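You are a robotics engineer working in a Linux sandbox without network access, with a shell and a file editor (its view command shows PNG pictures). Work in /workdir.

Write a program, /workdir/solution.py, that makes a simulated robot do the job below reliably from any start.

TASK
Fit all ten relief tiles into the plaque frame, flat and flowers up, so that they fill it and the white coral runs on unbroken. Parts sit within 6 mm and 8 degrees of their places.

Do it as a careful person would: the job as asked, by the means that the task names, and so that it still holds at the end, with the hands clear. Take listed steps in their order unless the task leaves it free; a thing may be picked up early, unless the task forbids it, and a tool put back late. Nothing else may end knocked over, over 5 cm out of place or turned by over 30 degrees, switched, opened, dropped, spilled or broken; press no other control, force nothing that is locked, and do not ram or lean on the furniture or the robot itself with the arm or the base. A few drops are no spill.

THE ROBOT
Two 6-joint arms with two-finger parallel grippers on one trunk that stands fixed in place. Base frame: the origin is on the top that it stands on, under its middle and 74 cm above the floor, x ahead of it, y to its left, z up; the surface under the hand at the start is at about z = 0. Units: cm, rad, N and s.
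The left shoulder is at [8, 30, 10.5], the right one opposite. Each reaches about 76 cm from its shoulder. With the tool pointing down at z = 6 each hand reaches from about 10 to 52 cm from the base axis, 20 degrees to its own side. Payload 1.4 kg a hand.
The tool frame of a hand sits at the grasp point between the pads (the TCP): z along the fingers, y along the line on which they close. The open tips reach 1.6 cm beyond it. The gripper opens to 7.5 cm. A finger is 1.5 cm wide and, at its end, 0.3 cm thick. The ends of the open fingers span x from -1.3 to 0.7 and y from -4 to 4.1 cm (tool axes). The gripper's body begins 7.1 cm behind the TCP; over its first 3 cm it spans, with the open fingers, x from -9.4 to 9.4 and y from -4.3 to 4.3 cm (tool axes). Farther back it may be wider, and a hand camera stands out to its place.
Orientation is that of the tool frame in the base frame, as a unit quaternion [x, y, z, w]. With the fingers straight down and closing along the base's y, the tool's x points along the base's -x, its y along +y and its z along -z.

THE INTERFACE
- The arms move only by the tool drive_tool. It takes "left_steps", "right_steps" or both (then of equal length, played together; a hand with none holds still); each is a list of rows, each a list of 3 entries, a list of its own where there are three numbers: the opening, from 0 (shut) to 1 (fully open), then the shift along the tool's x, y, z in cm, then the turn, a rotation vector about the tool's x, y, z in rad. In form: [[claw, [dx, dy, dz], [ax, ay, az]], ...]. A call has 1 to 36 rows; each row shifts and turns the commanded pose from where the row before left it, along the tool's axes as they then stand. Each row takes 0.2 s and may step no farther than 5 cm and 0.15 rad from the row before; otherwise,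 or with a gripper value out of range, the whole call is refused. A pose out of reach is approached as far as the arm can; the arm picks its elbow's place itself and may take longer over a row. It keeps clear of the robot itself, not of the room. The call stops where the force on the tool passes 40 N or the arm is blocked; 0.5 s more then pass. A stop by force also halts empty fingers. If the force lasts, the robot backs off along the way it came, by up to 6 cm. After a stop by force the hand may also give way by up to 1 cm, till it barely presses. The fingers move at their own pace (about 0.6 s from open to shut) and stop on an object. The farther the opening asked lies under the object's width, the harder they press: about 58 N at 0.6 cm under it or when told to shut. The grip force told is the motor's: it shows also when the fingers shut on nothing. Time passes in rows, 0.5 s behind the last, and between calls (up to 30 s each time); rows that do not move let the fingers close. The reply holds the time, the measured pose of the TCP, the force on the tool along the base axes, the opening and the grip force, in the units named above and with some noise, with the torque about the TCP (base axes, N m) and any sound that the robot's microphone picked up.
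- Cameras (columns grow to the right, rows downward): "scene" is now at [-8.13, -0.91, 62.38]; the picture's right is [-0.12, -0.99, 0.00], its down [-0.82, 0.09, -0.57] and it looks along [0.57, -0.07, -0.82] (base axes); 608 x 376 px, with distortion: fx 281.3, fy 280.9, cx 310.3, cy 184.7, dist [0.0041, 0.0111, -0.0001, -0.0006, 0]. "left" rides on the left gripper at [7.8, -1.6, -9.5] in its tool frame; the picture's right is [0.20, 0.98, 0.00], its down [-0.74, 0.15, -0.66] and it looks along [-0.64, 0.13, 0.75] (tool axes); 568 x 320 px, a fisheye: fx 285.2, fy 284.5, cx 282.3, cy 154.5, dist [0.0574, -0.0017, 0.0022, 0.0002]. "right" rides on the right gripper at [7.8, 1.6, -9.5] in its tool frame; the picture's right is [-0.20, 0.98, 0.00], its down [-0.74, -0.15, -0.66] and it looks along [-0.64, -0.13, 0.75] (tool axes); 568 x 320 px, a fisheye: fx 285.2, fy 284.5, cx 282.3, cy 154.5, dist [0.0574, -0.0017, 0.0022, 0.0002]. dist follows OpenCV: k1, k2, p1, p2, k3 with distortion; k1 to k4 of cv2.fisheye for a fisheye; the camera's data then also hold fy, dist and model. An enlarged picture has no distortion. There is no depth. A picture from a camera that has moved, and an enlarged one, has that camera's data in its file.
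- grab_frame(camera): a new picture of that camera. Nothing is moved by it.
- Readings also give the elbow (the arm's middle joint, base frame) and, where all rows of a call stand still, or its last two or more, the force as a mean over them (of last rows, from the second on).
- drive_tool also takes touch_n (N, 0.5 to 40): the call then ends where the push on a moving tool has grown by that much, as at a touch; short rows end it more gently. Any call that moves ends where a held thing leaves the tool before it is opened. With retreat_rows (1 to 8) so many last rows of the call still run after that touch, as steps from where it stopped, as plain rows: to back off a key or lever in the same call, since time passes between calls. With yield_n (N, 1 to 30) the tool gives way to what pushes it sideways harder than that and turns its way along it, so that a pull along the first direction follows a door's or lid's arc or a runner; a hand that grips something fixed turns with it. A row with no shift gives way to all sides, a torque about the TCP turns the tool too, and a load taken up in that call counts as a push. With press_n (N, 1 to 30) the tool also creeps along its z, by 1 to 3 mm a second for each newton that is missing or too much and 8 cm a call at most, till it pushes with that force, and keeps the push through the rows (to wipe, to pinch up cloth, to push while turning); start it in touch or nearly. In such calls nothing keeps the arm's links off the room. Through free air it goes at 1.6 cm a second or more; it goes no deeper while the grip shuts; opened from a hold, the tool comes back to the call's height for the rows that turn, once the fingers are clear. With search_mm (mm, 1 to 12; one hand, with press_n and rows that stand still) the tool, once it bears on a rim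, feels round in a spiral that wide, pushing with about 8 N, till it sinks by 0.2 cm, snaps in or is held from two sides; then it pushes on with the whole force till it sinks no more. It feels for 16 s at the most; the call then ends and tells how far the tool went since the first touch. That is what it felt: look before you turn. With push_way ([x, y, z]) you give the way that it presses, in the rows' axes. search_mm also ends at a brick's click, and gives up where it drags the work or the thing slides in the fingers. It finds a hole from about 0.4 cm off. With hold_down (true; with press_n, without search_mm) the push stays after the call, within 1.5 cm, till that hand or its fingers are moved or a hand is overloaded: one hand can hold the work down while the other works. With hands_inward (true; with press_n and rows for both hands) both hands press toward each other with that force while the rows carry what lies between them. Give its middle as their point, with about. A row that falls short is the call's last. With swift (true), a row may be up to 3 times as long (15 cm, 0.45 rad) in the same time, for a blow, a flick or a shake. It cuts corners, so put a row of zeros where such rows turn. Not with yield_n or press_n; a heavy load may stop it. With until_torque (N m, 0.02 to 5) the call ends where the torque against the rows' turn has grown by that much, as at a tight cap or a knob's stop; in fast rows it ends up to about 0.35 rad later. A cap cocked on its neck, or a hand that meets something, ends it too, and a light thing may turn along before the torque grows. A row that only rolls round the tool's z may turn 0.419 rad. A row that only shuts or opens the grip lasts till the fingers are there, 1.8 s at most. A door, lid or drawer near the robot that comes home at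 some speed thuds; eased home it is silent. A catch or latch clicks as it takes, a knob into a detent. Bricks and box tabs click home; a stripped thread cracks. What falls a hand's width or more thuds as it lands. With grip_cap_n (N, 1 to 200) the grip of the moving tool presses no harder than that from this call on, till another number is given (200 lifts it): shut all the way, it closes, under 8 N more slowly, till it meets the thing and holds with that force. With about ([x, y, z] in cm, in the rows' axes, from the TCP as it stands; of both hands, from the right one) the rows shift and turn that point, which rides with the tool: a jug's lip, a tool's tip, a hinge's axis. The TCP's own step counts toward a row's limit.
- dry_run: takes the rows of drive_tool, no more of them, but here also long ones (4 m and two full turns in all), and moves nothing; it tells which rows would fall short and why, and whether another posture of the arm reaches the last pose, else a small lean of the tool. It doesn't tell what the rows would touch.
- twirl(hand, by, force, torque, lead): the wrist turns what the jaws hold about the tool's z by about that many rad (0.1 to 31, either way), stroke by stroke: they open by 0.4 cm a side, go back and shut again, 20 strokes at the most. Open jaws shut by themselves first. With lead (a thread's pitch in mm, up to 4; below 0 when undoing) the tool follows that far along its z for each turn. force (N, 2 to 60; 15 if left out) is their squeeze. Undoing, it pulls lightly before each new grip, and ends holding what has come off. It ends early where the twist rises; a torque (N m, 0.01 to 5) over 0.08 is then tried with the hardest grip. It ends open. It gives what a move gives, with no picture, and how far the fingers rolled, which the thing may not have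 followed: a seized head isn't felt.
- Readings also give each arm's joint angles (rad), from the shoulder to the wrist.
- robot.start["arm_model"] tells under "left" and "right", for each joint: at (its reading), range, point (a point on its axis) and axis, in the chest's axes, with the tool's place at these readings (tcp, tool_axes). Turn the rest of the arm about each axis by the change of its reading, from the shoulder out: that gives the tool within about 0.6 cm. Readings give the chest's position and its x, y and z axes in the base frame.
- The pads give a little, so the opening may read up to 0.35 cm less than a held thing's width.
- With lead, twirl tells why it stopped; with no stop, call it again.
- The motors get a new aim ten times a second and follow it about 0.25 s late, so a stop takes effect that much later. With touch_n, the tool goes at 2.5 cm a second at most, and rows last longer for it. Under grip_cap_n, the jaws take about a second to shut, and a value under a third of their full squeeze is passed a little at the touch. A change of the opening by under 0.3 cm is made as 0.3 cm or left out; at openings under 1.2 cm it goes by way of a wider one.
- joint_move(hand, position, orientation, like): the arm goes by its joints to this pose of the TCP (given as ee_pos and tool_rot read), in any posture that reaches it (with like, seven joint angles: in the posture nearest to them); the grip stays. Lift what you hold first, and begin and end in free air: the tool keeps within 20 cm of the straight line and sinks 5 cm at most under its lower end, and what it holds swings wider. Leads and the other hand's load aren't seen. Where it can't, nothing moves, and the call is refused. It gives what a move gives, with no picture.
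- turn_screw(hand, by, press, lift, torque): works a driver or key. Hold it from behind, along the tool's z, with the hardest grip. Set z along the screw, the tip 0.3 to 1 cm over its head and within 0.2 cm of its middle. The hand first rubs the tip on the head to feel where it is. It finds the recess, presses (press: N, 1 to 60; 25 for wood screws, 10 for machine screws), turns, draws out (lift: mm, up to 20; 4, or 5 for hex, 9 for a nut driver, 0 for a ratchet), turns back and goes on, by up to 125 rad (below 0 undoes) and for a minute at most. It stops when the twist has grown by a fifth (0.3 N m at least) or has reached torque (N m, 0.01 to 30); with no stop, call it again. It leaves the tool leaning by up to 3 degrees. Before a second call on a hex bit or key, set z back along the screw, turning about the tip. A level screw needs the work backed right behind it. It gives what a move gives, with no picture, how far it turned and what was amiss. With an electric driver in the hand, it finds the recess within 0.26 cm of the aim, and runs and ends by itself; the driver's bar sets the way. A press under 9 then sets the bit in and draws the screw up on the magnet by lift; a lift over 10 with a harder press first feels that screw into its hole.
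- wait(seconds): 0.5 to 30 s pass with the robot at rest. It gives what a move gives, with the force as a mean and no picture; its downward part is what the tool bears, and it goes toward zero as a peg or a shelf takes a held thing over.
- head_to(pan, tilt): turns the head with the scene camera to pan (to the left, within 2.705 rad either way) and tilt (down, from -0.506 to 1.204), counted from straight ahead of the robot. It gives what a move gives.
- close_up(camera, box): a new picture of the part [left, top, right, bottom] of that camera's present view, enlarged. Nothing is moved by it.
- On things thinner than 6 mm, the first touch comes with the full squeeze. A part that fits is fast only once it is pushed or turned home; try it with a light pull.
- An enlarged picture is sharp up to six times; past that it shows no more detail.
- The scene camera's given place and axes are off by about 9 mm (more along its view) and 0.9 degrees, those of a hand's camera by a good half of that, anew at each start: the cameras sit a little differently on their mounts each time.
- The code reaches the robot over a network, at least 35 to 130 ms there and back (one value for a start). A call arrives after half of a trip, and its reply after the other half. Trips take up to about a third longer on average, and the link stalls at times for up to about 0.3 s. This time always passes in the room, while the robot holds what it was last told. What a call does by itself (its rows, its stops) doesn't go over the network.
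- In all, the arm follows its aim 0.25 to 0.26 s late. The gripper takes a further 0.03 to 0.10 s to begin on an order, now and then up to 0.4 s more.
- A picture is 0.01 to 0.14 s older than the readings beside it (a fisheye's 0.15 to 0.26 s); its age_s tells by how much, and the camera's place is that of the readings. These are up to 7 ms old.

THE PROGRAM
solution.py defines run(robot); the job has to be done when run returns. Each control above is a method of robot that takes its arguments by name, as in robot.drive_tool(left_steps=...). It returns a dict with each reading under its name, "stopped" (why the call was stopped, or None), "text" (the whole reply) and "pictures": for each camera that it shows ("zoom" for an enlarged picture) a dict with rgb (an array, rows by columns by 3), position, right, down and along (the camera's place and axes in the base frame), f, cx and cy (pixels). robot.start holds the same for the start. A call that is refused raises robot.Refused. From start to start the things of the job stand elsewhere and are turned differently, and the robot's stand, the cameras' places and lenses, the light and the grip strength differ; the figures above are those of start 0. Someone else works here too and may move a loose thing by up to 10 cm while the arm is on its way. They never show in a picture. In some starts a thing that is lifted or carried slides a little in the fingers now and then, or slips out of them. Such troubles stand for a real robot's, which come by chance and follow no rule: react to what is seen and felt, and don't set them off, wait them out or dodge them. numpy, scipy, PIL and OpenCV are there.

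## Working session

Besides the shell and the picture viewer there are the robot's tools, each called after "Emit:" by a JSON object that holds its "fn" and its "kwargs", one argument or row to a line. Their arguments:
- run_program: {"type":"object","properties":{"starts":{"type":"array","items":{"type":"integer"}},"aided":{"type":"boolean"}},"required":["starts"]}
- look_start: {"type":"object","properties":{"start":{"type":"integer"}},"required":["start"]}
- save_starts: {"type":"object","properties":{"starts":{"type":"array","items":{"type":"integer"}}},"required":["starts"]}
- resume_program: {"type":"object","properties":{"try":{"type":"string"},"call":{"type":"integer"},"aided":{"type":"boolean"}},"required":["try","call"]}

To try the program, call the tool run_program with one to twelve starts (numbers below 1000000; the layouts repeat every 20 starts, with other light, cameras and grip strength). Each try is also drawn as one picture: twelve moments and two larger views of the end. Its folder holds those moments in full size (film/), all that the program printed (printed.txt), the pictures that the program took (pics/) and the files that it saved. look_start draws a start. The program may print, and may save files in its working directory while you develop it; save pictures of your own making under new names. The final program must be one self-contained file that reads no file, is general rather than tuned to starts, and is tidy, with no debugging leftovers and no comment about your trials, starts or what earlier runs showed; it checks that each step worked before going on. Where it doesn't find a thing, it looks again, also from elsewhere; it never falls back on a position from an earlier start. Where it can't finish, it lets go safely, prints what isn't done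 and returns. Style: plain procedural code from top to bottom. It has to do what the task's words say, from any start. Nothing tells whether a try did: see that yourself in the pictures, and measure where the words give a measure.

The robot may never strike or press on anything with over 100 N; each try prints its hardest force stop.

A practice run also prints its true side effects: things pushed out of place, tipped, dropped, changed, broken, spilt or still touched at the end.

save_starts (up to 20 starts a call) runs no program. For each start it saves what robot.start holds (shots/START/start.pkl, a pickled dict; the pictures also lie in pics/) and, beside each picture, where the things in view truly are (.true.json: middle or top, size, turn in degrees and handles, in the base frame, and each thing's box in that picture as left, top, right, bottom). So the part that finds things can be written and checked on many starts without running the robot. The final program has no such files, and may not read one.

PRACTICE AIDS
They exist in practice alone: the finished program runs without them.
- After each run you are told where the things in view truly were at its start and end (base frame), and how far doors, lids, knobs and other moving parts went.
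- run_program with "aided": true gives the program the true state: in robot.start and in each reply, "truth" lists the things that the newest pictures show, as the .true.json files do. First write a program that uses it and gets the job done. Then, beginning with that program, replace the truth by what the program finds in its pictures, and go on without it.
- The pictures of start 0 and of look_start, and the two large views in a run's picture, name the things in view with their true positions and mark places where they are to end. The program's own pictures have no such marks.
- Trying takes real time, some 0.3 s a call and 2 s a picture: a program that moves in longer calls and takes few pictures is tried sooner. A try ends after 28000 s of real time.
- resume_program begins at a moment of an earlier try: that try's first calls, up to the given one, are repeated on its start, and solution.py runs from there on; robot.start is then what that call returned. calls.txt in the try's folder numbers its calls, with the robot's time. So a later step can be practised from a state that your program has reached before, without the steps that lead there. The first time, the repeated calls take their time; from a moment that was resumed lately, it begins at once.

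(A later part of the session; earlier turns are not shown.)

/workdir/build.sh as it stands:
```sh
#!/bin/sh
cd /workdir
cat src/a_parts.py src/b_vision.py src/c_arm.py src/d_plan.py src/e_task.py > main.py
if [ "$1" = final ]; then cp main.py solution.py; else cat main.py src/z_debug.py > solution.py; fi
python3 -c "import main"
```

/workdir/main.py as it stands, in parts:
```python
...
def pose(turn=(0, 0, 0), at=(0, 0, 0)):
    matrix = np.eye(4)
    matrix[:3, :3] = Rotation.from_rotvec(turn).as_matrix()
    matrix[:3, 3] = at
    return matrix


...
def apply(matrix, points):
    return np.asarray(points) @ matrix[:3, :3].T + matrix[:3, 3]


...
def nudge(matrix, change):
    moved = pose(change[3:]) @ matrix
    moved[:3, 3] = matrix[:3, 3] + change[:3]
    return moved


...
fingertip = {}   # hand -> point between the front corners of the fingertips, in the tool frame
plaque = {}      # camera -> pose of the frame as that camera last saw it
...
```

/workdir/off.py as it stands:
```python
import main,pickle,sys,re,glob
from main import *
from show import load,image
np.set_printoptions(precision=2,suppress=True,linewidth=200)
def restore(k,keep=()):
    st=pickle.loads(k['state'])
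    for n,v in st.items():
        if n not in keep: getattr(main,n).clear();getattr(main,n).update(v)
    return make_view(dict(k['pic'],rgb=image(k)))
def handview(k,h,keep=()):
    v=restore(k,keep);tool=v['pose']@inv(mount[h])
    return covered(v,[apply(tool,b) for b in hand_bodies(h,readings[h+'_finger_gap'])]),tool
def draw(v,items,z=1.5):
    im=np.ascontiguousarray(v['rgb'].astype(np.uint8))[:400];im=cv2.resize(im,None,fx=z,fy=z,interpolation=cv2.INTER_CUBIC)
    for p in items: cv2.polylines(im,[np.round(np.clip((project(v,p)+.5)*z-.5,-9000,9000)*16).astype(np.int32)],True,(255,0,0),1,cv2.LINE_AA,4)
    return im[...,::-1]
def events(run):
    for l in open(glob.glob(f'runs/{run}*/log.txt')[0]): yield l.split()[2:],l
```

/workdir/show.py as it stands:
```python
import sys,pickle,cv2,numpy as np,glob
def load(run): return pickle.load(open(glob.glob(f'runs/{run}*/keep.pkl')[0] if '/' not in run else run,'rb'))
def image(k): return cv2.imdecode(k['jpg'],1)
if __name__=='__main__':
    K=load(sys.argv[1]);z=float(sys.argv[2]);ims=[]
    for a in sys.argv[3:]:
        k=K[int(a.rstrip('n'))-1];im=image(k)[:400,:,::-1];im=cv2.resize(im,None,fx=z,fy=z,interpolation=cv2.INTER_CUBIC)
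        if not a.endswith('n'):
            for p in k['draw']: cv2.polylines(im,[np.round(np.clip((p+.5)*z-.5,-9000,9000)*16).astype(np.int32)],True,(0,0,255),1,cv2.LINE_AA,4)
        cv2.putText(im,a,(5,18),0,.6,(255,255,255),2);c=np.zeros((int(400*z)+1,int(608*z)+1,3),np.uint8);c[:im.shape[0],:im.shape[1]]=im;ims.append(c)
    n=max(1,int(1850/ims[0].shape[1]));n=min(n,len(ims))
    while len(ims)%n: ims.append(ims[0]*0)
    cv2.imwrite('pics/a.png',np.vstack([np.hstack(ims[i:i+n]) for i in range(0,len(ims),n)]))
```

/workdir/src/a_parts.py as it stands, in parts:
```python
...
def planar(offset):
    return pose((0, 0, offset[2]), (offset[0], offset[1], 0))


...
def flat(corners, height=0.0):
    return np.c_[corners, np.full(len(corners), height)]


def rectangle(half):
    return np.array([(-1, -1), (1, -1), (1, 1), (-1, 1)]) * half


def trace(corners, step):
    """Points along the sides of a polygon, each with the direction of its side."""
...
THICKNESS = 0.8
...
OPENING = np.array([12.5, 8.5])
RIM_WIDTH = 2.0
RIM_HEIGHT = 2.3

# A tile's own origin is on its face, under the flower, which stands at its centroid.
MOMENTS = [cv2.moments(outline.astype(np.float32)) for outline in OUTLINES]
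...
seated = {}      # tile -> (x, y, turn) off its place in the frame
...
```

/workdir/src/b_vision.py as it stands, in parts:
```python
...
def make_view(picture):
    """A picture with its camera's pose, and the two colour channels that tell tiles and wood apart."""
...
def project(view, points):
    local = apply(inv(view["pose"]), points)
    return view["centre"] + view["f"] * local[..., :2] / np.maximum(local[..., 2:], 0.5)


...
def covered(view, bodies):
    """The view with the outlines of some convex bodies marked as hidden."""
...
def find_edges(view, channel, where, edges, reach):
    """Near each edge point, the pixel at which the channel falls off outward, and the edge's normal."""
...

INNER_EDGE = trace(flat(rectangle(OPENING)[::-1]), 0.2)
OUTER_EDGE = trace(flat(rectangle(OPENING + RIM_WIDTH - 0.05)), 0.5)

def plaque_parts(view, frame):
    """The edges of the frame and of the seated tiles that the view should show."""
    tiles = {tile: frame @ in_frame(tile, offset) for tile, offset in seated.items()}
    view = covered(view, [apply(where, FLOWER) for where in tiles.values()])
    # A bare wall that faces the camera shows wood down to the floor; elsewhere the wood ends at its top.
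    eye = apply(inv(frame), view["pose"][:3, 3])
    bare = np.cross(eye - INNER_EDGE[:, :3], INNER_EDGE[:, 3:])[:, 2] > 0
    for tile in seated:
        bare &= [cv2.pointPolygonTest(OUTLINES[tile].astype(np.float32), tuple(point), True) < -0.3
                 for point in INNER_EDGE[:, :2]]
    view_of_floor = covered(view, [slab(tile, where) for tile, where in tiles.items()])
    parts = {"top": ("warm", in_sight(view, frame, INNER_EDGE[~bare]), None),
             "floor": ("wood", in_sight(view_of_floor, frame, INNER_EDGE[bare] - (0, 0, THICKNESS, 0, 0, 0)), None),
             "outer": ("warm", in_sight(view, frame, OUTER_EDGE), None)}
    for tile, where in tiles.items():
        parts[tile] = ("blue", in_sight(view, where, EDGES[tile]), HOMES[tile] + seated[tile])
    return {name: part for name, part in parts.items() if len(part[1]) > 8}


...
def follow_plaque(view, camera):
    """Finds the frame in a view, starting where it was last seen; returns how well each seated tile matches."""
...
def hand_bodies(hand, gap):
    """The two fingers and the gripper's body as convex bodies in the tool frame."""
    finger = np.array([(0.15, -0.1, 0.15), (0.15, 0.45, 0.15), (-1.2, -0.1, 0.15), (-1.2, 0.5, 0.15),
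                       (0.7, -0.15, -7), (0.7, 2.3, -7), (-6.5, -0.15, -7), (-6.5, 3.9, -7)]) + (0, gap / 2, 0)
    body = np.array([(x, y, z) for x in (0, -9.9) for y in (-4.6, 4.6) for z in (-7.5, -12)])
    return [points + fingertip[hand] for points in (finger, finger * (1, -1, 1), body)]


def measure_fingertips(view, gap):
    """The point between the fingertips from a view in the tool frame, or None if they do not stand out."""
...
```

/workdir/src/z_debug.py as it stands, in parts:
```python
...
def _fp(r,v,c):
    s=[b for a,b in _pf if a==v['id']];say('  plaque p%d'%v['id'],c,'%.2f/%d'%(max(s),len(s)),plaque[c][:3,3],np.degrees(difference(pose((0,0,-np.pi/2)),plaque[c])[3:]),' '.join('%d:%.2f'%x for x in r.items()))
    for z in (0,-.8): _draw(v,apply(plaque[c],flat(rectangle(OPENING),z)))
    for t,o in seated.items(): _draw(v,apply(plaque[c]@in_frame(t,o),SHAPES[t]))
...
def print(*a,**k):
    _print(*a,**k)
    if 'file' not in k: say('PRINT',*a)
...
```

View /workdir/pics/a.png

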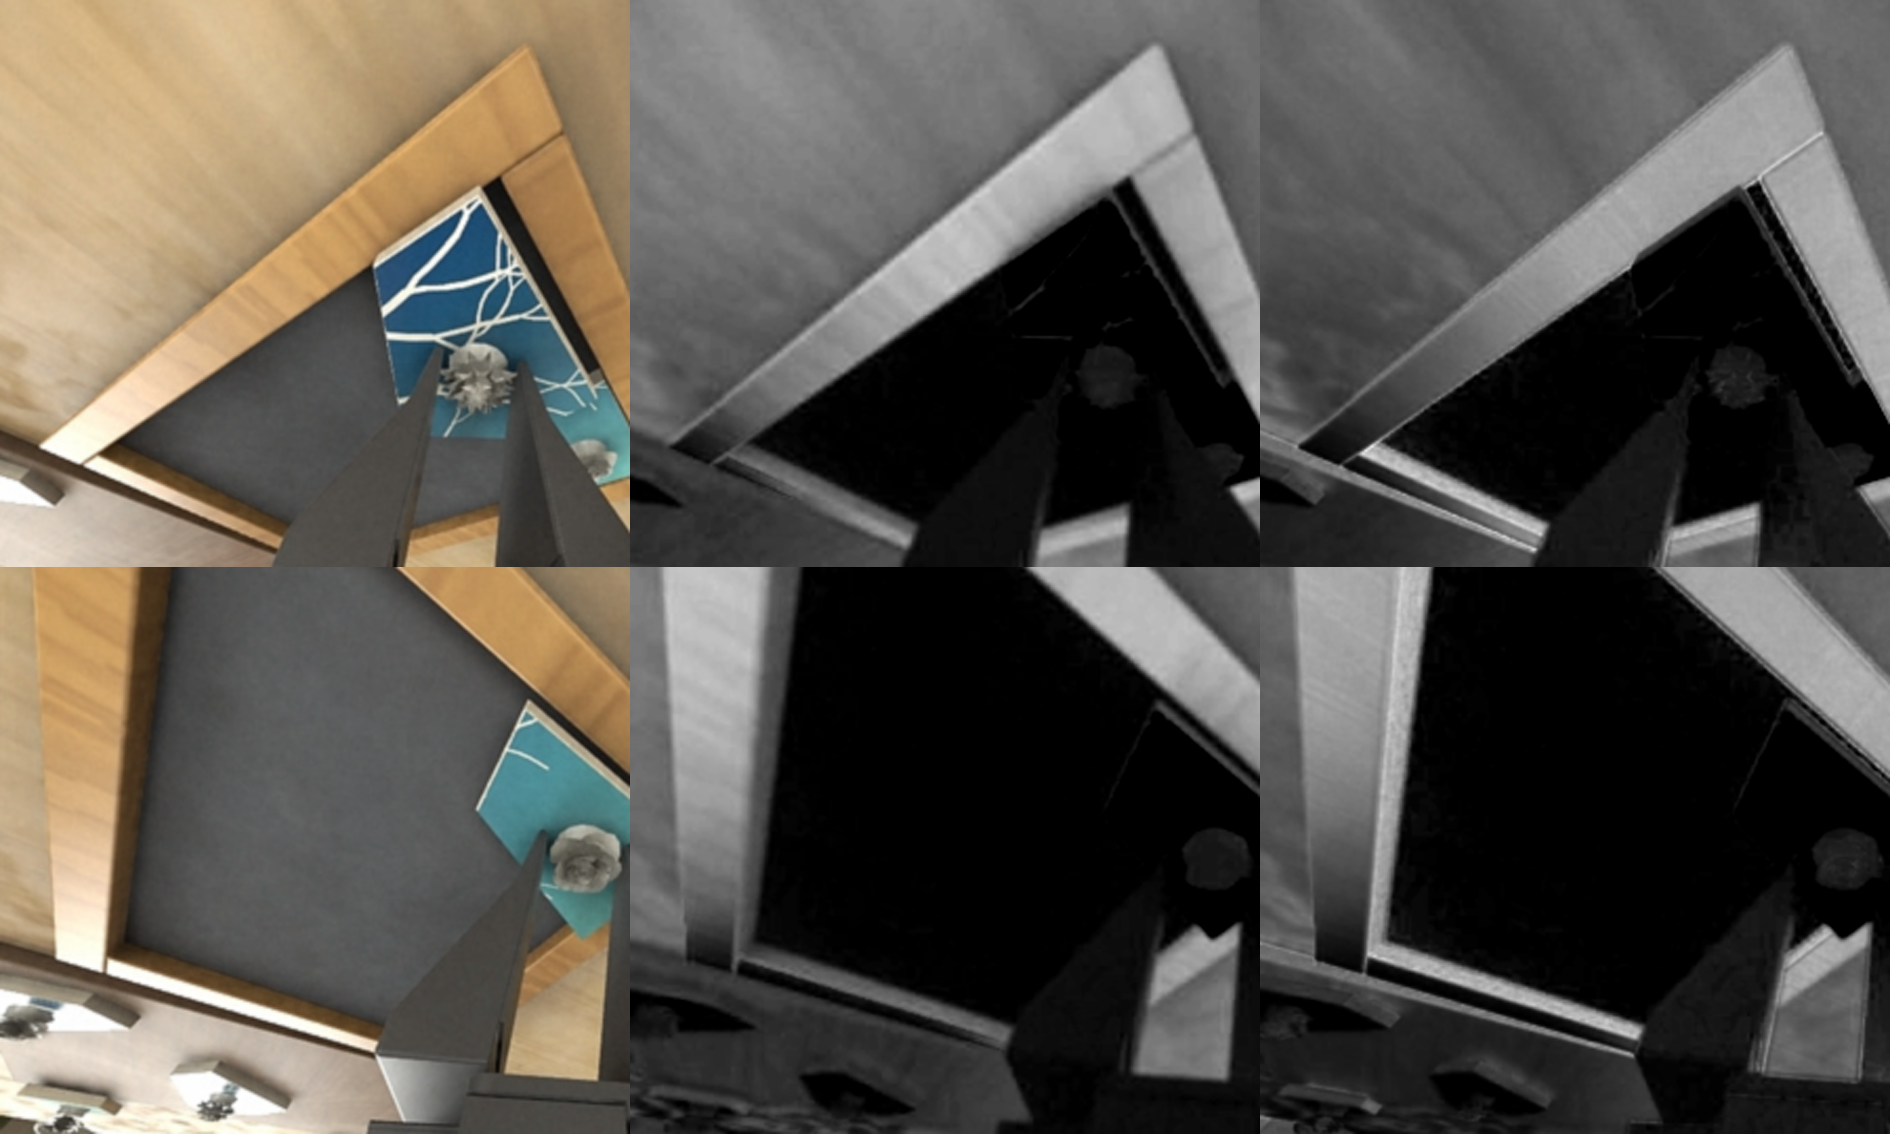

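```bash
cd /workdir && cat > t6.py <<'E'
from off import *
from scipy.optimize import least_squares
from scipy.sparse import lil_matrix
def readT(h,r): return pose(Rotation.from_quat(r[h+'_tool_rot']).as_rotvec(),r[h+'_ee_pos'])
D=[]
for f in sorted(glob.glob('runs/007*/out.pkl')):
    for h,t,p,r in pickle.load(open(f,'rb')):
        if t==('fingers',1):
            v=make_view(p);v['pose']=inv(readT(h,r))@v['pose'];x=measure_fingertips(v,r[h+'_finger_gap']);fingertip[h]=np.array([.5,0,1.7]) if x is None else x
        if t[0]!='frame': continue
        v=make_view(p);T=readT(h,r);v=covered(v,[apply(T,b) for b in hand_bodies(h,r[h+'_finger_gap'])])
        plaque.clear();plaque['scene']=pose((0,0,-np.pi/2),(*t[1][:2],2.3));follow_plaque(v,h);D.append([v,plaque[h]])
def geo(name,E,g):
    P=E[:,:3].copy();n=np.c_[E[:,4],-E[:,3],0*E[:,0]];isx=abs(n[:,0])>.5
    if name=='top': P-=n*np.where(isx,0,g[0])[:,None]
    if name=='floor': P-=n*(g[1]+np.where(isx,0,g[0]))[:,None];P[:,2]+=g[2]
    if name=='outer': P+=n*np.where(isx,g[3],g[4])[:,None]
    return P
g=np.zeros(5)
for rnd,reach in enumerate((6,4,3,2.5)):
    obs=[]
    for v,F in D:
        o=[]
        for name,(ch,E,_) in plaque_parts(v,F).items():
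            if name=='outer':
                eye=apply(inv(F),v['pose'][:3,3]);E=E[np.cross(eye-E[:,:3],E[:,3:])[:,2]<0]
                if len(E)==0: continue
            u,n,ok=find_edges(v,ch,F,np.c_[geo(name,E,g),E[:,3:]],reach);o.append((name,E[ok],u[ok],n[ok]))
        obs.append(o)
    def res(x,split=False):
        r=[(name,np.sum((project(v,apply(nudge(F,x[5+6*i:11+6*i]),geo(name,E,x[:5])))-u)*n,1)) for i,((v,F),o) in enumerate(zip(D,obs)) for name,E,u,n in o]
        return r if split else np.concatenate([a for _,a in r])
    N=[sum(len(e[1]) for e in o) for o in obs];S=lil_matrix((sum(N),5+6*len(D)));S[:,:5]=1
    for i in range(len(D)): S[sum(N[:i]):sum(N[:i+1]),5+6*i:11+6*i]=1
    s=least_squares(res,np.r_[g,np.zeros(6*len(D))],jac_sparsity=S,loss='cauchy',f_scale=reach/6,x_scale='jac',max_nfev=40)
    g=s.x[:5];r=res(s.x,True)
    print(g.round(3).tolist(),{n:np.median(abs(np.concatenate([a for m,a in r if m==n]))).round(2) for n in('top','floor','outer')})
    for i in range(len(D)): D[i][1]=nudge(D[i][1],s.x[5+6*i:11+6*i])
E
python3 t6.py
```

```text
[0.017, 0.006, -0.085, 0.121, 0.091] {'top': np.float64(0.1), 'floor': np.float64(0.23), 'outer': np.float64(0.41)}
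[0.032, 0.017, -0.132, 0.118, 0.096] {'top': np.float64(0.08), 'floor': np.float64(0.2), 'outer': np.float64(0.31)}
[0.04, 0.028, -0.162, 0.119, 0.1] {'top': np.float64(0.08), 'floor': np.float64(0.19), 'outer': np.float64(0.27)}
[0.043, 0.036, -0.182, 0.121, 0.102] {'top': np.float64(0.07), 'floor': np.float64(0.18), 'outer': np.float64(0.24)}
```

```bash
cd /workdir && sed -i "s/s=least_squares(res,np.r_\[g,np.zeros(6\*len(D))\],jac_sparsity=S,loss='cauchy',f_scale=reach\/6,x_scale='jac',max_nfev=40)/from scipy.optimize._numdiff import approx_derivative as ad;s=least_squares(res,np.r_[g,np.zeros(6*len(D))],jac=lambda x:ad(res,x,method='2-point',abs_step=1e-5,sparsity=S).toarray(),loss='cauchy',f_scale=reach\/6,x_scale='jac',max_nfev=12)/; s/^g=np.zeros(5)/g=np.array([.04,0,-.28,.1,.1])/" t6.py && python3 t6.py; python3 show.py 009_start2 1.5 $(grep -A0 -B1 SEATED runs/009_start2/log.txt >/dev/null; grep -B2 SEATED runs/009_start2/log.txt | grep -o 'plaque p[0-9]*' | sed 's/plaque p//; s/$/n/' | sed -n '2p;4p;5p;6p')
```

```text
[0.044, 0.03, -0.198, 0.096, 0.088] {'top': np.float64(0.14), 'floor': np.float64(0.28), 'outer': np.float64(0.42)}
[0.051, 0.047, -0.212, 0.117, 0.103] {'top': np.float64(0.09), 'floor': np.float64(0.18), 'outer': np.float64(0.24)}
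[0.041, 0.059, -0.233, 0.122, 0.099] {'top': np.float64(0.08), 'floor': np.float64(0.18), 'outer': np.float64(0.21)}
[0.044, 0.06, -0.232, 0.124, 0.101] {'top': np.float64(0.07), 'floor': np.float64(0.18), 'outer': np.float64(0.21)}
```

View /workdir/pics/a.png

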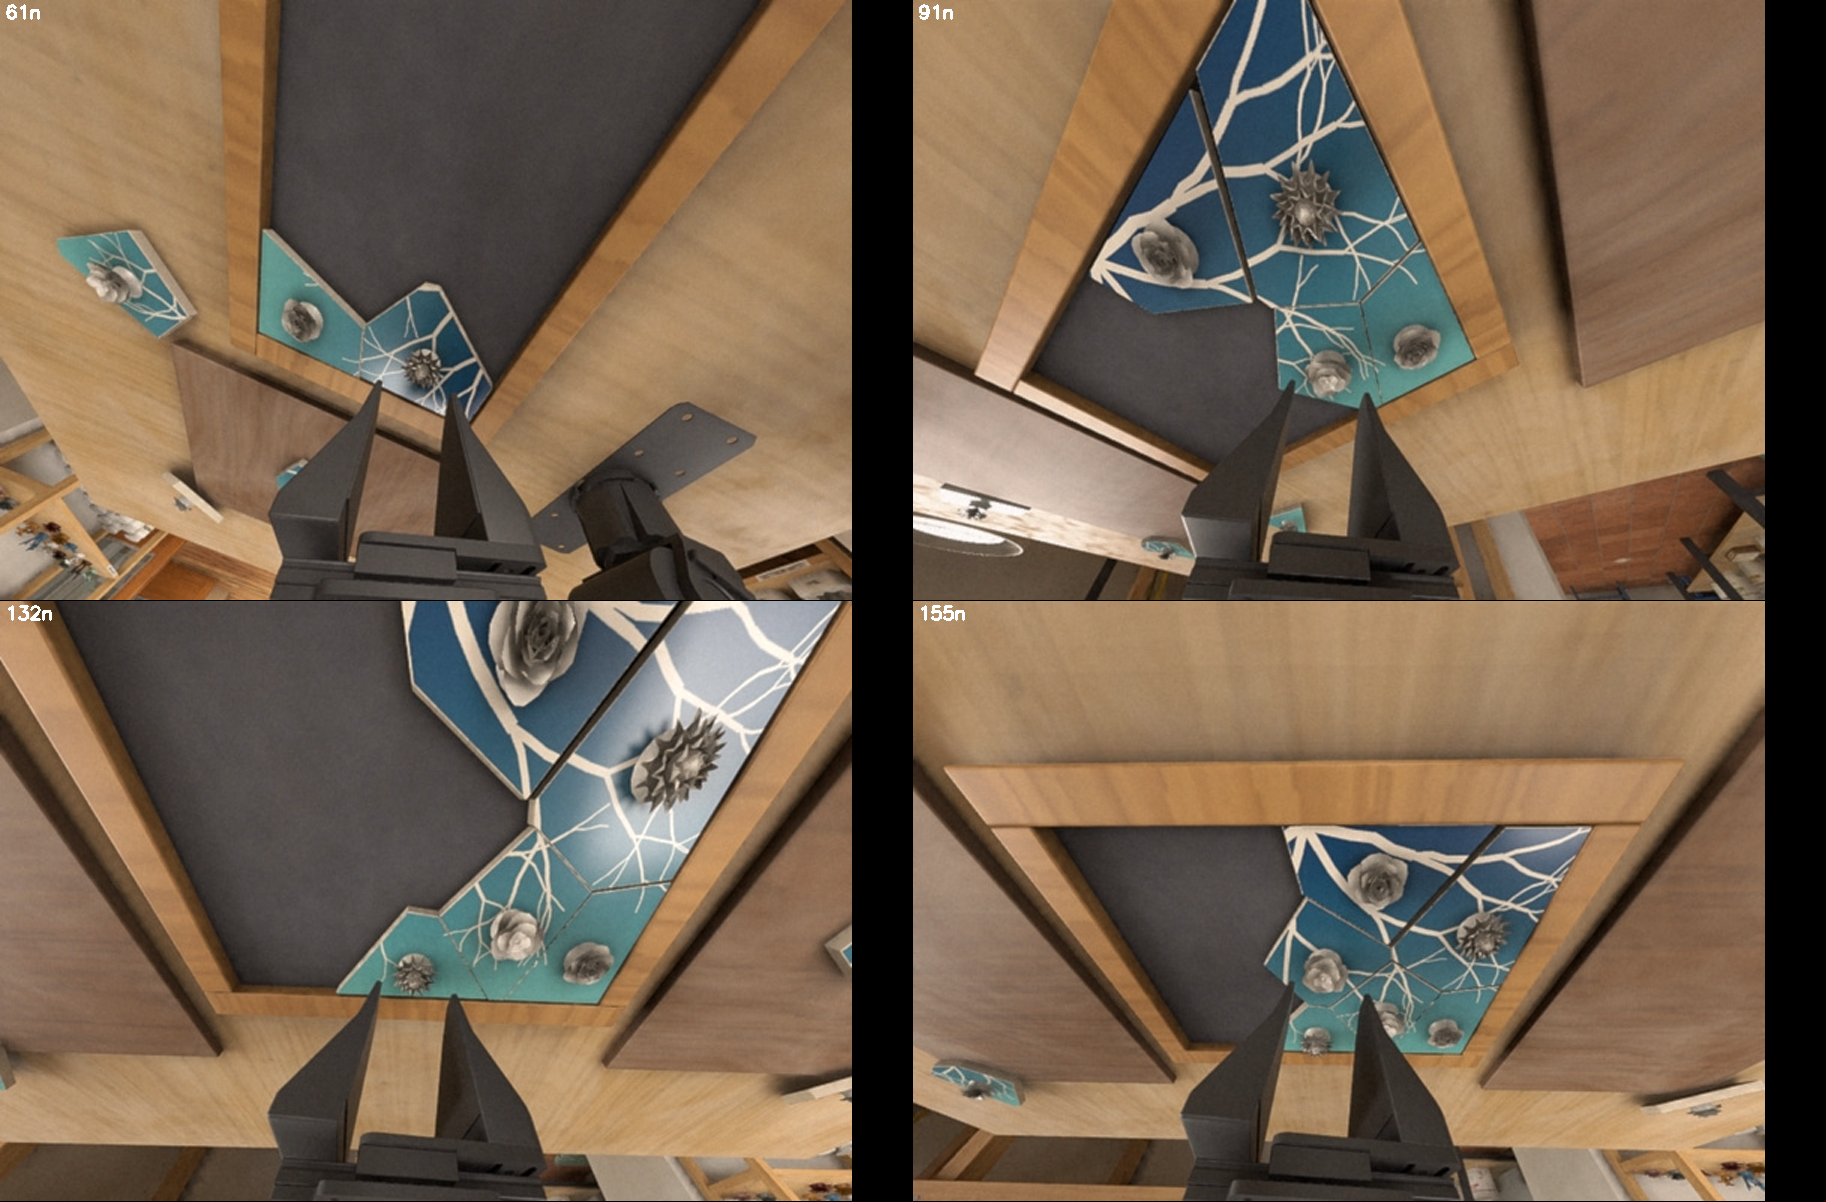

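```bash
cd /workdir && python3 - <<'E'
s=open('src/a_parts.py').read()
s=s.replace('''RIM_HEIGHT = 2.3
''','''RIM_HEIGHT = 2.3
RIM_ABOVE_FACES = 0.25
''')
open('src/a_parts.py','w').write(s)
s=open('src/b_vision.py').read()
s=s.replace('''INNER_EDGE = trace(flat(rectangle(OPENING)[::-1]), 0.2)
OUTER_EDGE = trace(flat(rectangle(OPENING + RIM_WIDTH - 0.05)), 0.5)''','''INNER_EDGE = trace(flat(rectangle(OPENING + (0, 0.044))[::-1], RIM_ABOVE_FACES), 0.2)
FLOOR_EDGE = INNER_EDGE * (1.005, 1.007, 0, 1, 1, 1) - (0, 0, THICKNESS, 0, 0, 0)
OUTER_EDGE = trace(flat(rectangle(OPENING + RIM_WIDTH + (0.074, 0.05)), RIM_ABOVE_FACES), 0.4)''')
s=s.replace("INNER_EDGE[bare] - (0, 0, THICKNESS, 0, 0, 0)","FLOOR_EDGE[bare]")
open('src/b_vision.py','w').write(s)
E
./build.sh; cat > ba3.py <<'E'
from off import *
from scipy.optimize import least_squares
from scipy.sparse import lil_matrix
from scipy.optimize._numdiff import approx_derivative as ad
D=[]
for run in sys.argv[1:]:
    K=load(run);prev=[]
    for w,l in events(run):
        if w and w[0]=='plaque': i,h=int(w[1][1:]),w[2]
        if w and w[0]=='SEATED':
            v,tool=handview(K[i-1],h);st=pickle.loads(K[i]['state']);seated.clear();seated.update(st['seated'])
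            try:
                for _ in range(4): m=follow_plaque(v,h)
            except Trouble: continue
            print(run,i,plaque[h][:3,3],{k:round(float(x),2) for k,x in m.items()});D.append([v,plaque[h],dict(seated),plaque_parts(v,plaque[h])])
def geo(name,E,g):
    P=E[:,:3].copy();n=np.c_[E[:,4],-E[:,3],0*E[:,0]];isx=abs(n[:,0])>.5
    if name=='top': P-=n*np.where(isx,g[0],g[1])[:,None];P[:,2]+=g[2]
    elif name=='floor': P-=n*(g[3]+np.where(isx,g[0],g[1]))[:,None];P[:,2]+=g[4]
    elif name=='outer': P+=n*np.where(isx,g[5],g[6])[:,None];P[:,2]+=g[2]
    else: P+=n*g[7]
    return P
G=8;g=np.zeros(G);X=[np.zeros(36) for d in D]
def where(F,name,place,x): 
    B=nudge(F,x[:6]);return B if place is None else B@planar(place+x[6+3*name:9+3*name])
for reach in (3,2.5,2):
    obs=[]
    for (v,F,S,parts),x in zip(D,X):
        o=[]
        for name,(ch,E,place) in parts.items():
            u,n,ok=find_edges(v,ch,where(F,name,place,x),np.c_[geo(name,E,g),E[:,3:]],reach);o.append((name,place,E[ok],u[ok],n[ok]))
        obs.append(o)
    def res(x,split=False):
        r=[(name,np.sum((project(d[0],apply(where(d[1],name,place,x[G+36*i:]),geo(name,E,x[:G])))-u)*n,1)) for i,(d,o) in enumerate(zip(D,obs)) for name,place,E,u,n in o]
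        return r if split else np.concatenate([a for _,a in r]+[x*.5])
    N=[sum(len(e[2]) for e in o) for o in obs];n=G+36*len(D);S=lil_matrix((sum(N)+n,n));S[:sum(N),:G]=1
    for i in range(len(D)): S[sum(N[:i]):sum(N[:i+1]),G+36*i:G+36+36*i]=1
    for j in range(n): S[sum(N)+j,j]=1
    s=least_squares(res,np.r_[g,np.concatenate(X)],jac=lambda x:ad(res,x,method='2-point',abs_step=1e-5,sparsity=S).toarray(),loss='cauchy',f_scale=reach/5,x_scale='jac',max_nfev=10)
    g=s.x[:G];X=s.x[G:].reshape(-1,36);r=res(s.x,True)
    print('topx topy topz floor floorz outx outy tile',g.round(3).tolist(),{n:float(np.median(abs(np.concatenate([a for m,a in r if m==n]+[[0]]))).round(2)) for n in('top','floor','outer',*range(10))})
for d,x in zip(D,X): print(' '.join('%d:%s'%(k,(d[2][k]+x[6+3*k:9+3*k])*[1,1,57]) for k in d[2] if k in d[3]))
E
python3 ba3.py 009_start2 009_start1
```

```text
009_start2 38 [30.87 14.83  2.11] {1: 0.72}
009_start2 61 [30.49 16.01  1.9 ] {1: 0.88, 7: 0.46}
009_start2 75 [29.33 15.17  1.2 ] {1: 0.59, 7: 0.71, 5: 0.13}
009_start2 91 [30.24 14.72  1.73] {1: 0.69, 7: 0.64, 5: 0.43, 4: 0.66}
009_start2 132 [30.34 15.41  1.84] {1: 0.65, 7: 0.5, 5: 0.68, 4: 0.51, 8: 0.68}
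009_start2 155 [30.5  15.58  1.43] {1: 0.7, 7: 0.49, 5: 0.15, 4: 0.31, 8: 0.54, 2: 0.53}
009_start2 194 [30.07 15.8   1.04] {1: 0.47, 7: 0.2, 4: 0.24, 8: 0.8, 0: 0.51}
009_start1 38 [34.72  6.69  2.6 ] {1: 0.49}
topx topy topz floor floorz outx outy tile [0.007, -0.009, -0.016, -0.011, 0.016, -0.001, 0.007, 0.001] {'top': 0.27, 'floor': 0.3, 'outer': 0.29, 0: 0.24, 1: 0.24, 2: 0.38, 3: 0.0, 4: 0.2, 5: 0.27, 6: 0.0, 7: 0.27, 8: 0.14, 9: 0.0}
topx topy topz floor floorz outx outy tile [0.028, -0.007, -0.04, -0.093, 0.104, 0.008, 0.004, 0.009] {'top': 0.23, 'floor': 0.26, 'outer': 0.25, 0: 0.2, 1: 0.19, 2: 0.35, 3: 0.0, 4: 0.2, 5: 0.23, 6: 0.0, 7: 0.26, 8: 0.15, 9: 0.0}
topx topy topz floor floorz outx outy tile [1.086, 0.695, -0.969, -0.098, -0.909, 1.234, 0.873, 0.054] {'top': 0.23, 'floor': 0.29, 'outer': 0.26, 0: 0.18, 1: 0.2, 2: 0.3, 3: 0.0, 4: 0.2, 5: 0.19, 6: 0.0, 7: 0.24, 8: 0.16, 9: 0.0}
1:[-1.04  0.03  0.14]
1:[-0.49  0.17 -0.26] 7:[-0.4  -0.05 -0.48]
1:[-1.18 -0.09 -0.18] 7:[-0.99 -0.2  -0.21] 5:[-0.56 -0.22  0.83]
1:[-1.03 -0.   -0.04] 7:[-0.93 -0.29  0.2 ] 5:[-0.39 -0.2   0.53] 4:[-0.88 -0.11  0.09]
1:[-0.42  0.09  0.86] 7:[-0.32 -0.21  0.05] 5:[ 0.23 -0.06  0.52] 4:[-0.29 -0.07  0.08] 8:[-0.18  0.08 -0.04]
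1:[-0.45 -0.28  0.68] 7:[-0.44 -0.7   0.01] 5:[-0.05 -0.83 -0.17] 4:[-0.29 -0.41  0.33] 8:[-0.09 -0.29  0.72] 2:[-0.12 -0.5   0.05]
1:[-0.13 -0.33  0.31] 7:[-0.1  -0.82  0.63] 4:[ 0.32 -0.67 -0.79] 8:[ 0.25 -0.52 -0.96] 0:[ 0.18 -0.92 -0.83]
1:[-1.21  0.25  0.07]
```

```bash
cd /workdir && ls -la && wc -l src/*.py && cat build.sh && cut -c1-220 src/a_parts.py
```

```text
total 6996
drwxr-xr-x  7 agent agent    4096 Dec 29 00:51 .
drwxr-xr-x 22 root  root     4096 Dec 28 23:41 ..
-rw-r--r--  1 agent agent     550 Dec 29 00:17 an.py
-rw-r--r--  1 agent agent    4172 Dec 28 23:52 ba.py
-rw-r--r--  1 agent agent    3997 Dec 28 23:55 ba2.py
-rw-r--r--  1 agent agent    2535 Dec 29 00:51 ba3.py
-rw-r--r--  1 agent agent     587 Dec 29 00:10 body.py
-rwxr-xr-x  1 agent agent     233 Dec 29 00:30 build.sh
-rw-r--r--  1 agent agent    1799 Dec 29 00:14 exp.py
-rw-r--r--  1 agent agent    2411 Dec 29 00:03 fing.py
-rw-r--r--  1 agent agent     397 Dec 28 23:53 fr.py
-rw-r--r--  1 agent agent     797 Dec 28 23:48 kin.py
-rw-r--r--  1 agent agent    2204 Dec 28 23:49 lib0.py
-rw-r--r--  1 agent agent   45534 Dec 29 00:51 main.py
-rw-r--r--  1 agent agent     932 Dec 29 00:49 off.py
-rw-r--r--  1 agent agent    1788 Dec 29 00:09 order.py
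-rw-r--r--  1 agent agent     937 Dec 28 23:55 outl.py
drwxr-xr-x  2 agent agent    4096 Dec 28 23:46 pics
-rw-r--r--  1 agent agent    1123 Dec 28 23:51 rect.py
drwxr-xr-x 22 agent agent    4096 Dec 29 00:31 runs
-rw-r--r--  1 agent agent     309 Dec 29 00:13 sh1.py
-rw-r--r--  1 agent agent 6913732 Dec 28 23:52 shape0.pkl
-rw-r--r--  1 agent agent    1692 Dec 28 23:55 shape1.pkl
drwxr-xr-x 22 agent agent    4096 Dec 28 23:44 shots
-rw-r--r--  1 agent agent     944 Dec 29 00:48 show.py
-rw-r--r--  1 agent agent   49761 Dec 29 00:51 solution.py
drwxr-xr-x  2 agent agent    4096 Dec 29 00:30 src
drwxr-xr-x  3 agent agent    4096 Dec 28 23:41 start0
-rw-r--r--  1 agent agent     185 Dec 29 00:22 t.py
-rw-r--r--  1 agent agent     755 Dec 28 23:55 t1.py
-rw-r--r--  1 agent agent    2138 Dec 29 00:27 t2.py
-rw-r--r--  1 agent agent     947 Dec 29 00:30 t3.py
-rw-r--r--  1 agent agent    1085 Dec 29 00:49 t4.py
-rw-r--r--  1 agent agent     406 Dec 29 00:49 t5.py
-rw-r--r--  1 agent agent    2377 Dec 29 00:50 t6.py
-rw-r--r--  1 agent agent    7034 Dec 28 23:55 v0.py
-rw-r--r--  1 agent agent    3893 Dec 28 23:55 vis0.py
  178 src/a_parts.py
  267 src/b_vision.py
  165 src/c_arm.py
   62 src/d_plan.py
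  278 src/e_task.py
   69 src/z_debug.py
 1019 total
#!/bin/sh
cd /workdir
cat src/a_parts.py src/b_vision.py src/c_arm.py src/d_plan.py src/e_task.py > main.py
if [ "$1" = final ]; then cp main.py solution.py; else cat main.py src/z_debug.py > solution.py; fi
python3 -c "import main"
"""Fits ten relief tiles into the plaque frame, carrying each by its flower.

The scene camera finds the frame and the tiles. A hand camera guides the grasp and then,
seeing the held tile, the frame and the seated tiles together, guides the tile into its place.
Units are cm, rad and N; a pose is a 4 x 4 matrix in the base frame.
"""
import cv2
import numpy as np
from numpy.linalg import inv, norm
from scipy.optimize import linprog
from scipy.spatial.transform import Rotation


class Trouble(Exception):
    """A step did not work out."""


# ---------------------------------------------------------------- geometry

def pose(turn=(0, 0, 0), at=(0, 0, 0)):
    matrix = np.eye(4)
    matrix[:3, :3] = Rotation.from_rotvec(turn).as_matrix()
    matrix[:3, 3] = at
    return matrix


def up(height):
    return pose(at=(0, 0, height))


def planar(offset):
    return pose((0, 0, offset[2]), (offset[0], offset[1], 0))


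def apply(matrix, points):
    return np.asarray(points) @ matrix[:3, :3].T + matrix[:3, 3]


def difference(start, end):
    """The shift and the rotation vector that lead from one pose to another."""
    turn = Rotation.from_matrix(end[:3, :3] @ start[:3, :3].T).as_rotvec()
    return np.r_[end[:3, 3] - start[:3, 3], turn]


def nudge(matrix, change):
    moved = pose(change[3:]) @ matrix
    moved[:3, 3] = matrix[:3, 3] + change[:3]
    return moved


def heading(matrix):
    return np.arctan2(matrix[1, 0], matrix[0, 0])


def flat(corners, height=0.0):
    return np.c_[corners, np.full(len(corners), height)]


def rectangle(half):
    return np.array([(-1, -1), (1, -1), (1, 1), (-1, 1)]) * half


def trace(corners, step):
    """Points along the sides of a polygon, each with the direction of its side."""
    points = []
    for a, b in zip(corners, np.roll(corners, -1, 0)):
        length = norm(b - a)
        for s in np.linspace(0.15, length - 0.15, max(int(length / step), 3)):
            points.append(np.r_[a + (b - a) * s / length, (b - a) / length])
    return np.array(points)


# ---------------------------------------------------------------- the parts

# Outlines of the tiles in the finished picture, about the middle of the frame's opening.
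OUTLINES = [np.array(corners) for corners in (
    [(1.173, -8.414), (7.870, -8.414), (6.585, -1.268), (3.739, -1.089), (0.539, -5.417)],
    [(-12.414, 0.681), (-8.687, 1.354), (-5.887, 8.414), (-12.414, 8.414)],
    [(0.423, -5.284), (3.596, -0.993), (0.993, 2.560), (-0.703, 2.757), (-4.782, -1.494), (-4.446, -2.315)],
    [(8.044, -8.414), (12.414, -8.414), (12.414, -0.295), (9.035, 0.321), (6.751, -1.222)],
    [(-4.747, -1.209), (-0.805, 2.900), (-4.624, 8.414), (-5.702, 8.414), (-8.513, 1.328)],
    [(-8.463, -8.414), (0.997, -8.414), (0.371, -5.454), (-4.483, -2.494)],
    [(9.081, 0.487), (12.414, -0.120), (12.414, 8.414), (7.132, 8.414)],
    [(-12.414, -8.414), (-8.670, -8.414), (-4.608, -2.373), (-5.096, -1.181), (-8.618, 1.192), (-12.414, 0.506)],
    [(-0.610, 2.919), (1.054, 2.726), (5.859, 8.414), (-4.415, 8.414)],
    [(3.754, -0.918), (6.627, -1.098), (8.914, 0.447), (6.955, 8.414), (6.084, 8.414), (1.175, 2.603)],
)]
# What lies across each side of each tile.
RIM = -1
NEIGHBOURS = [
    [RIM, 3, 9, 2, 5], [7, 4, RIM, RIM], [0, 9, 8, 4, 7, 5], [RIM, RIM, 6, 9, 0], [2, 8, RIM, 1, 7],
    [RIM, 0, 2, 7], [3, RIM, RIM, 9], [RIM, 5, 2, 4, 1, RIM], [2, 9, RIM, 4], [0, 3, 6, RIM, 8, 2],
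]
ORDER = [1, 7, 5, 4, 8, 2, 0, 9, 6, 3]
THICKNESS = 0.8
PLAY = 0.08
OPENING = np.array([12.5, 8.5])
RIM_WIDTH = 2.0
RIM_HEIGHT = 2.3
RIM_ABOVE_FACES = 0.25

# A tile's own origin is on its face, under the flower, which stands at its centroid.
MOMENTS = [cv2.moments(outline.astype(np.float32)) for outline in OUTLINES]
HOMES = [np.array([m["m10"], m["m01"], 0]) / m["m00"] for m in MOMENTS]
SHAPES = [flat(outline) - home for outline, home in zip(OUTLINES, HOMES)]
EDGES = [trace(shape, 0.15) for shape in SHAPES]
FLOWER = np.array([(1.55 * np.cos(a), 1.55 * np.sin(a), z) for a in np.arange(12) * np.pi / 6 for z in (0, 2.0)])

# What is known of the robot and of the work.
readings = {}    # the newest reply of the robot
command = {}     # hand -> pose that it was last told
jaws = {}        # hand -> opening that it was last told
mount = {}       # hand -> pose of its camera in the tool frame
fingertip = {}   # hand -> point between the front corners of the fingertips, in the tool frame
plaque = {}      # camera -> pose of the frame as that camera last saw it
loose = {}       # tile -> pose where it lies
seated = {}      # tile -> (x, y, turn) off its place in the frame


def in_frame(tile, offset):
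    return planar(HOMES[tile] + offset)


def contacts(tile):
    """For both ends of each side: the neighbour, the gap, and how either one's offset narrows it."""
    outline = OUTLINES[tile]
    for other, a, b in zip(NEIGHBOURS[tile], outline, np.roll(outline, -1, 0)):
        nx, ny = np.array([b[1] - a[1], a[0] - b[0]]) / norm(b - a)
        for x, y in (a, b):
            own, theirs = (np.array([nx, ny, ny * (x - HOMES[k][0]) - nx * (y - HOMES[k][1])]) for k in (tile, other))
            yield other, PLAY if other == RIM else 2 * PLAY, own, theirs


def free_room(tile):
    """Rows and gaps such that gaps - rows @ offset is the clearance of a tile to what is there now."""
    rows, gaps = [], []
    for other, gap, own, theirs in contacts(tile):
        if other == RIM or other in seated:
            rows.append(own)
            gaps.append(gap + (0 if other == RIM else theirs @ seated[other]))
    return np.reshape(rows, (-1, 3)), np.array(gaps)


def maximise(gains, rows, gaps, limits):
    """The x within its limits and with rows @ x <= gaps that gains most, kept small where it is free."""
    limits = np.r_[limits, limits]
    cost = np.r_[-gains, gains] + 0.006 / limits
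    x = linprog(cost, np.c_[rows, -rows], gaps, bounds=np.c_[0 * limits, limits]).x
    return x[:len(gains)] - x[len(gains):]


def best_entry(tile):
    """The offset at which a tile goes in with most clearance, and that clearance."""
    rows, gaps = free_room(tile)
    rows = np.c_[rows, np.ones(len(rows))]
    x = maximise(np.array([0, 0, 0, 1]), rows, np.maximum(gaps, -0.25), [0.45, 0.45, 0.03, 0.3])
    return x[:3], x[3]


def resting_offsets():
    """Where to leave each tile, within its play, so that the later ones find most room."""
    rows, gaps = [], []
    for tile in ORDER:
        for other, gap, own, theirs in contacts(tile):
            for entering in (0, 1):
                if not entering or other == RIM or ORDER.index(other) < ORDER.index(tile):
                    row = np.zeros((3, 10, 3))    # offsets at rest, offsets on entry, clearances
                    row[entering, tile] = own
                    row[0, other] -= theirs * (other != RIM)
                    row[2, tile, 0] = entering
                    rows.append(row.ravel())
                    gaps.append(gap)
    gains = np.r_[np.zeros(60), [1, 0, 0] * 10]
    limits = [0.25, 0.25, 0.02] * 10 + [0.45, 0.45, 0.03] * 10 + [0.27] * 30
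    return maximise(gains, np.array(rows), gaps, limits)[:30].reshape(10, 3)


RESTS = resting_offsets()
```

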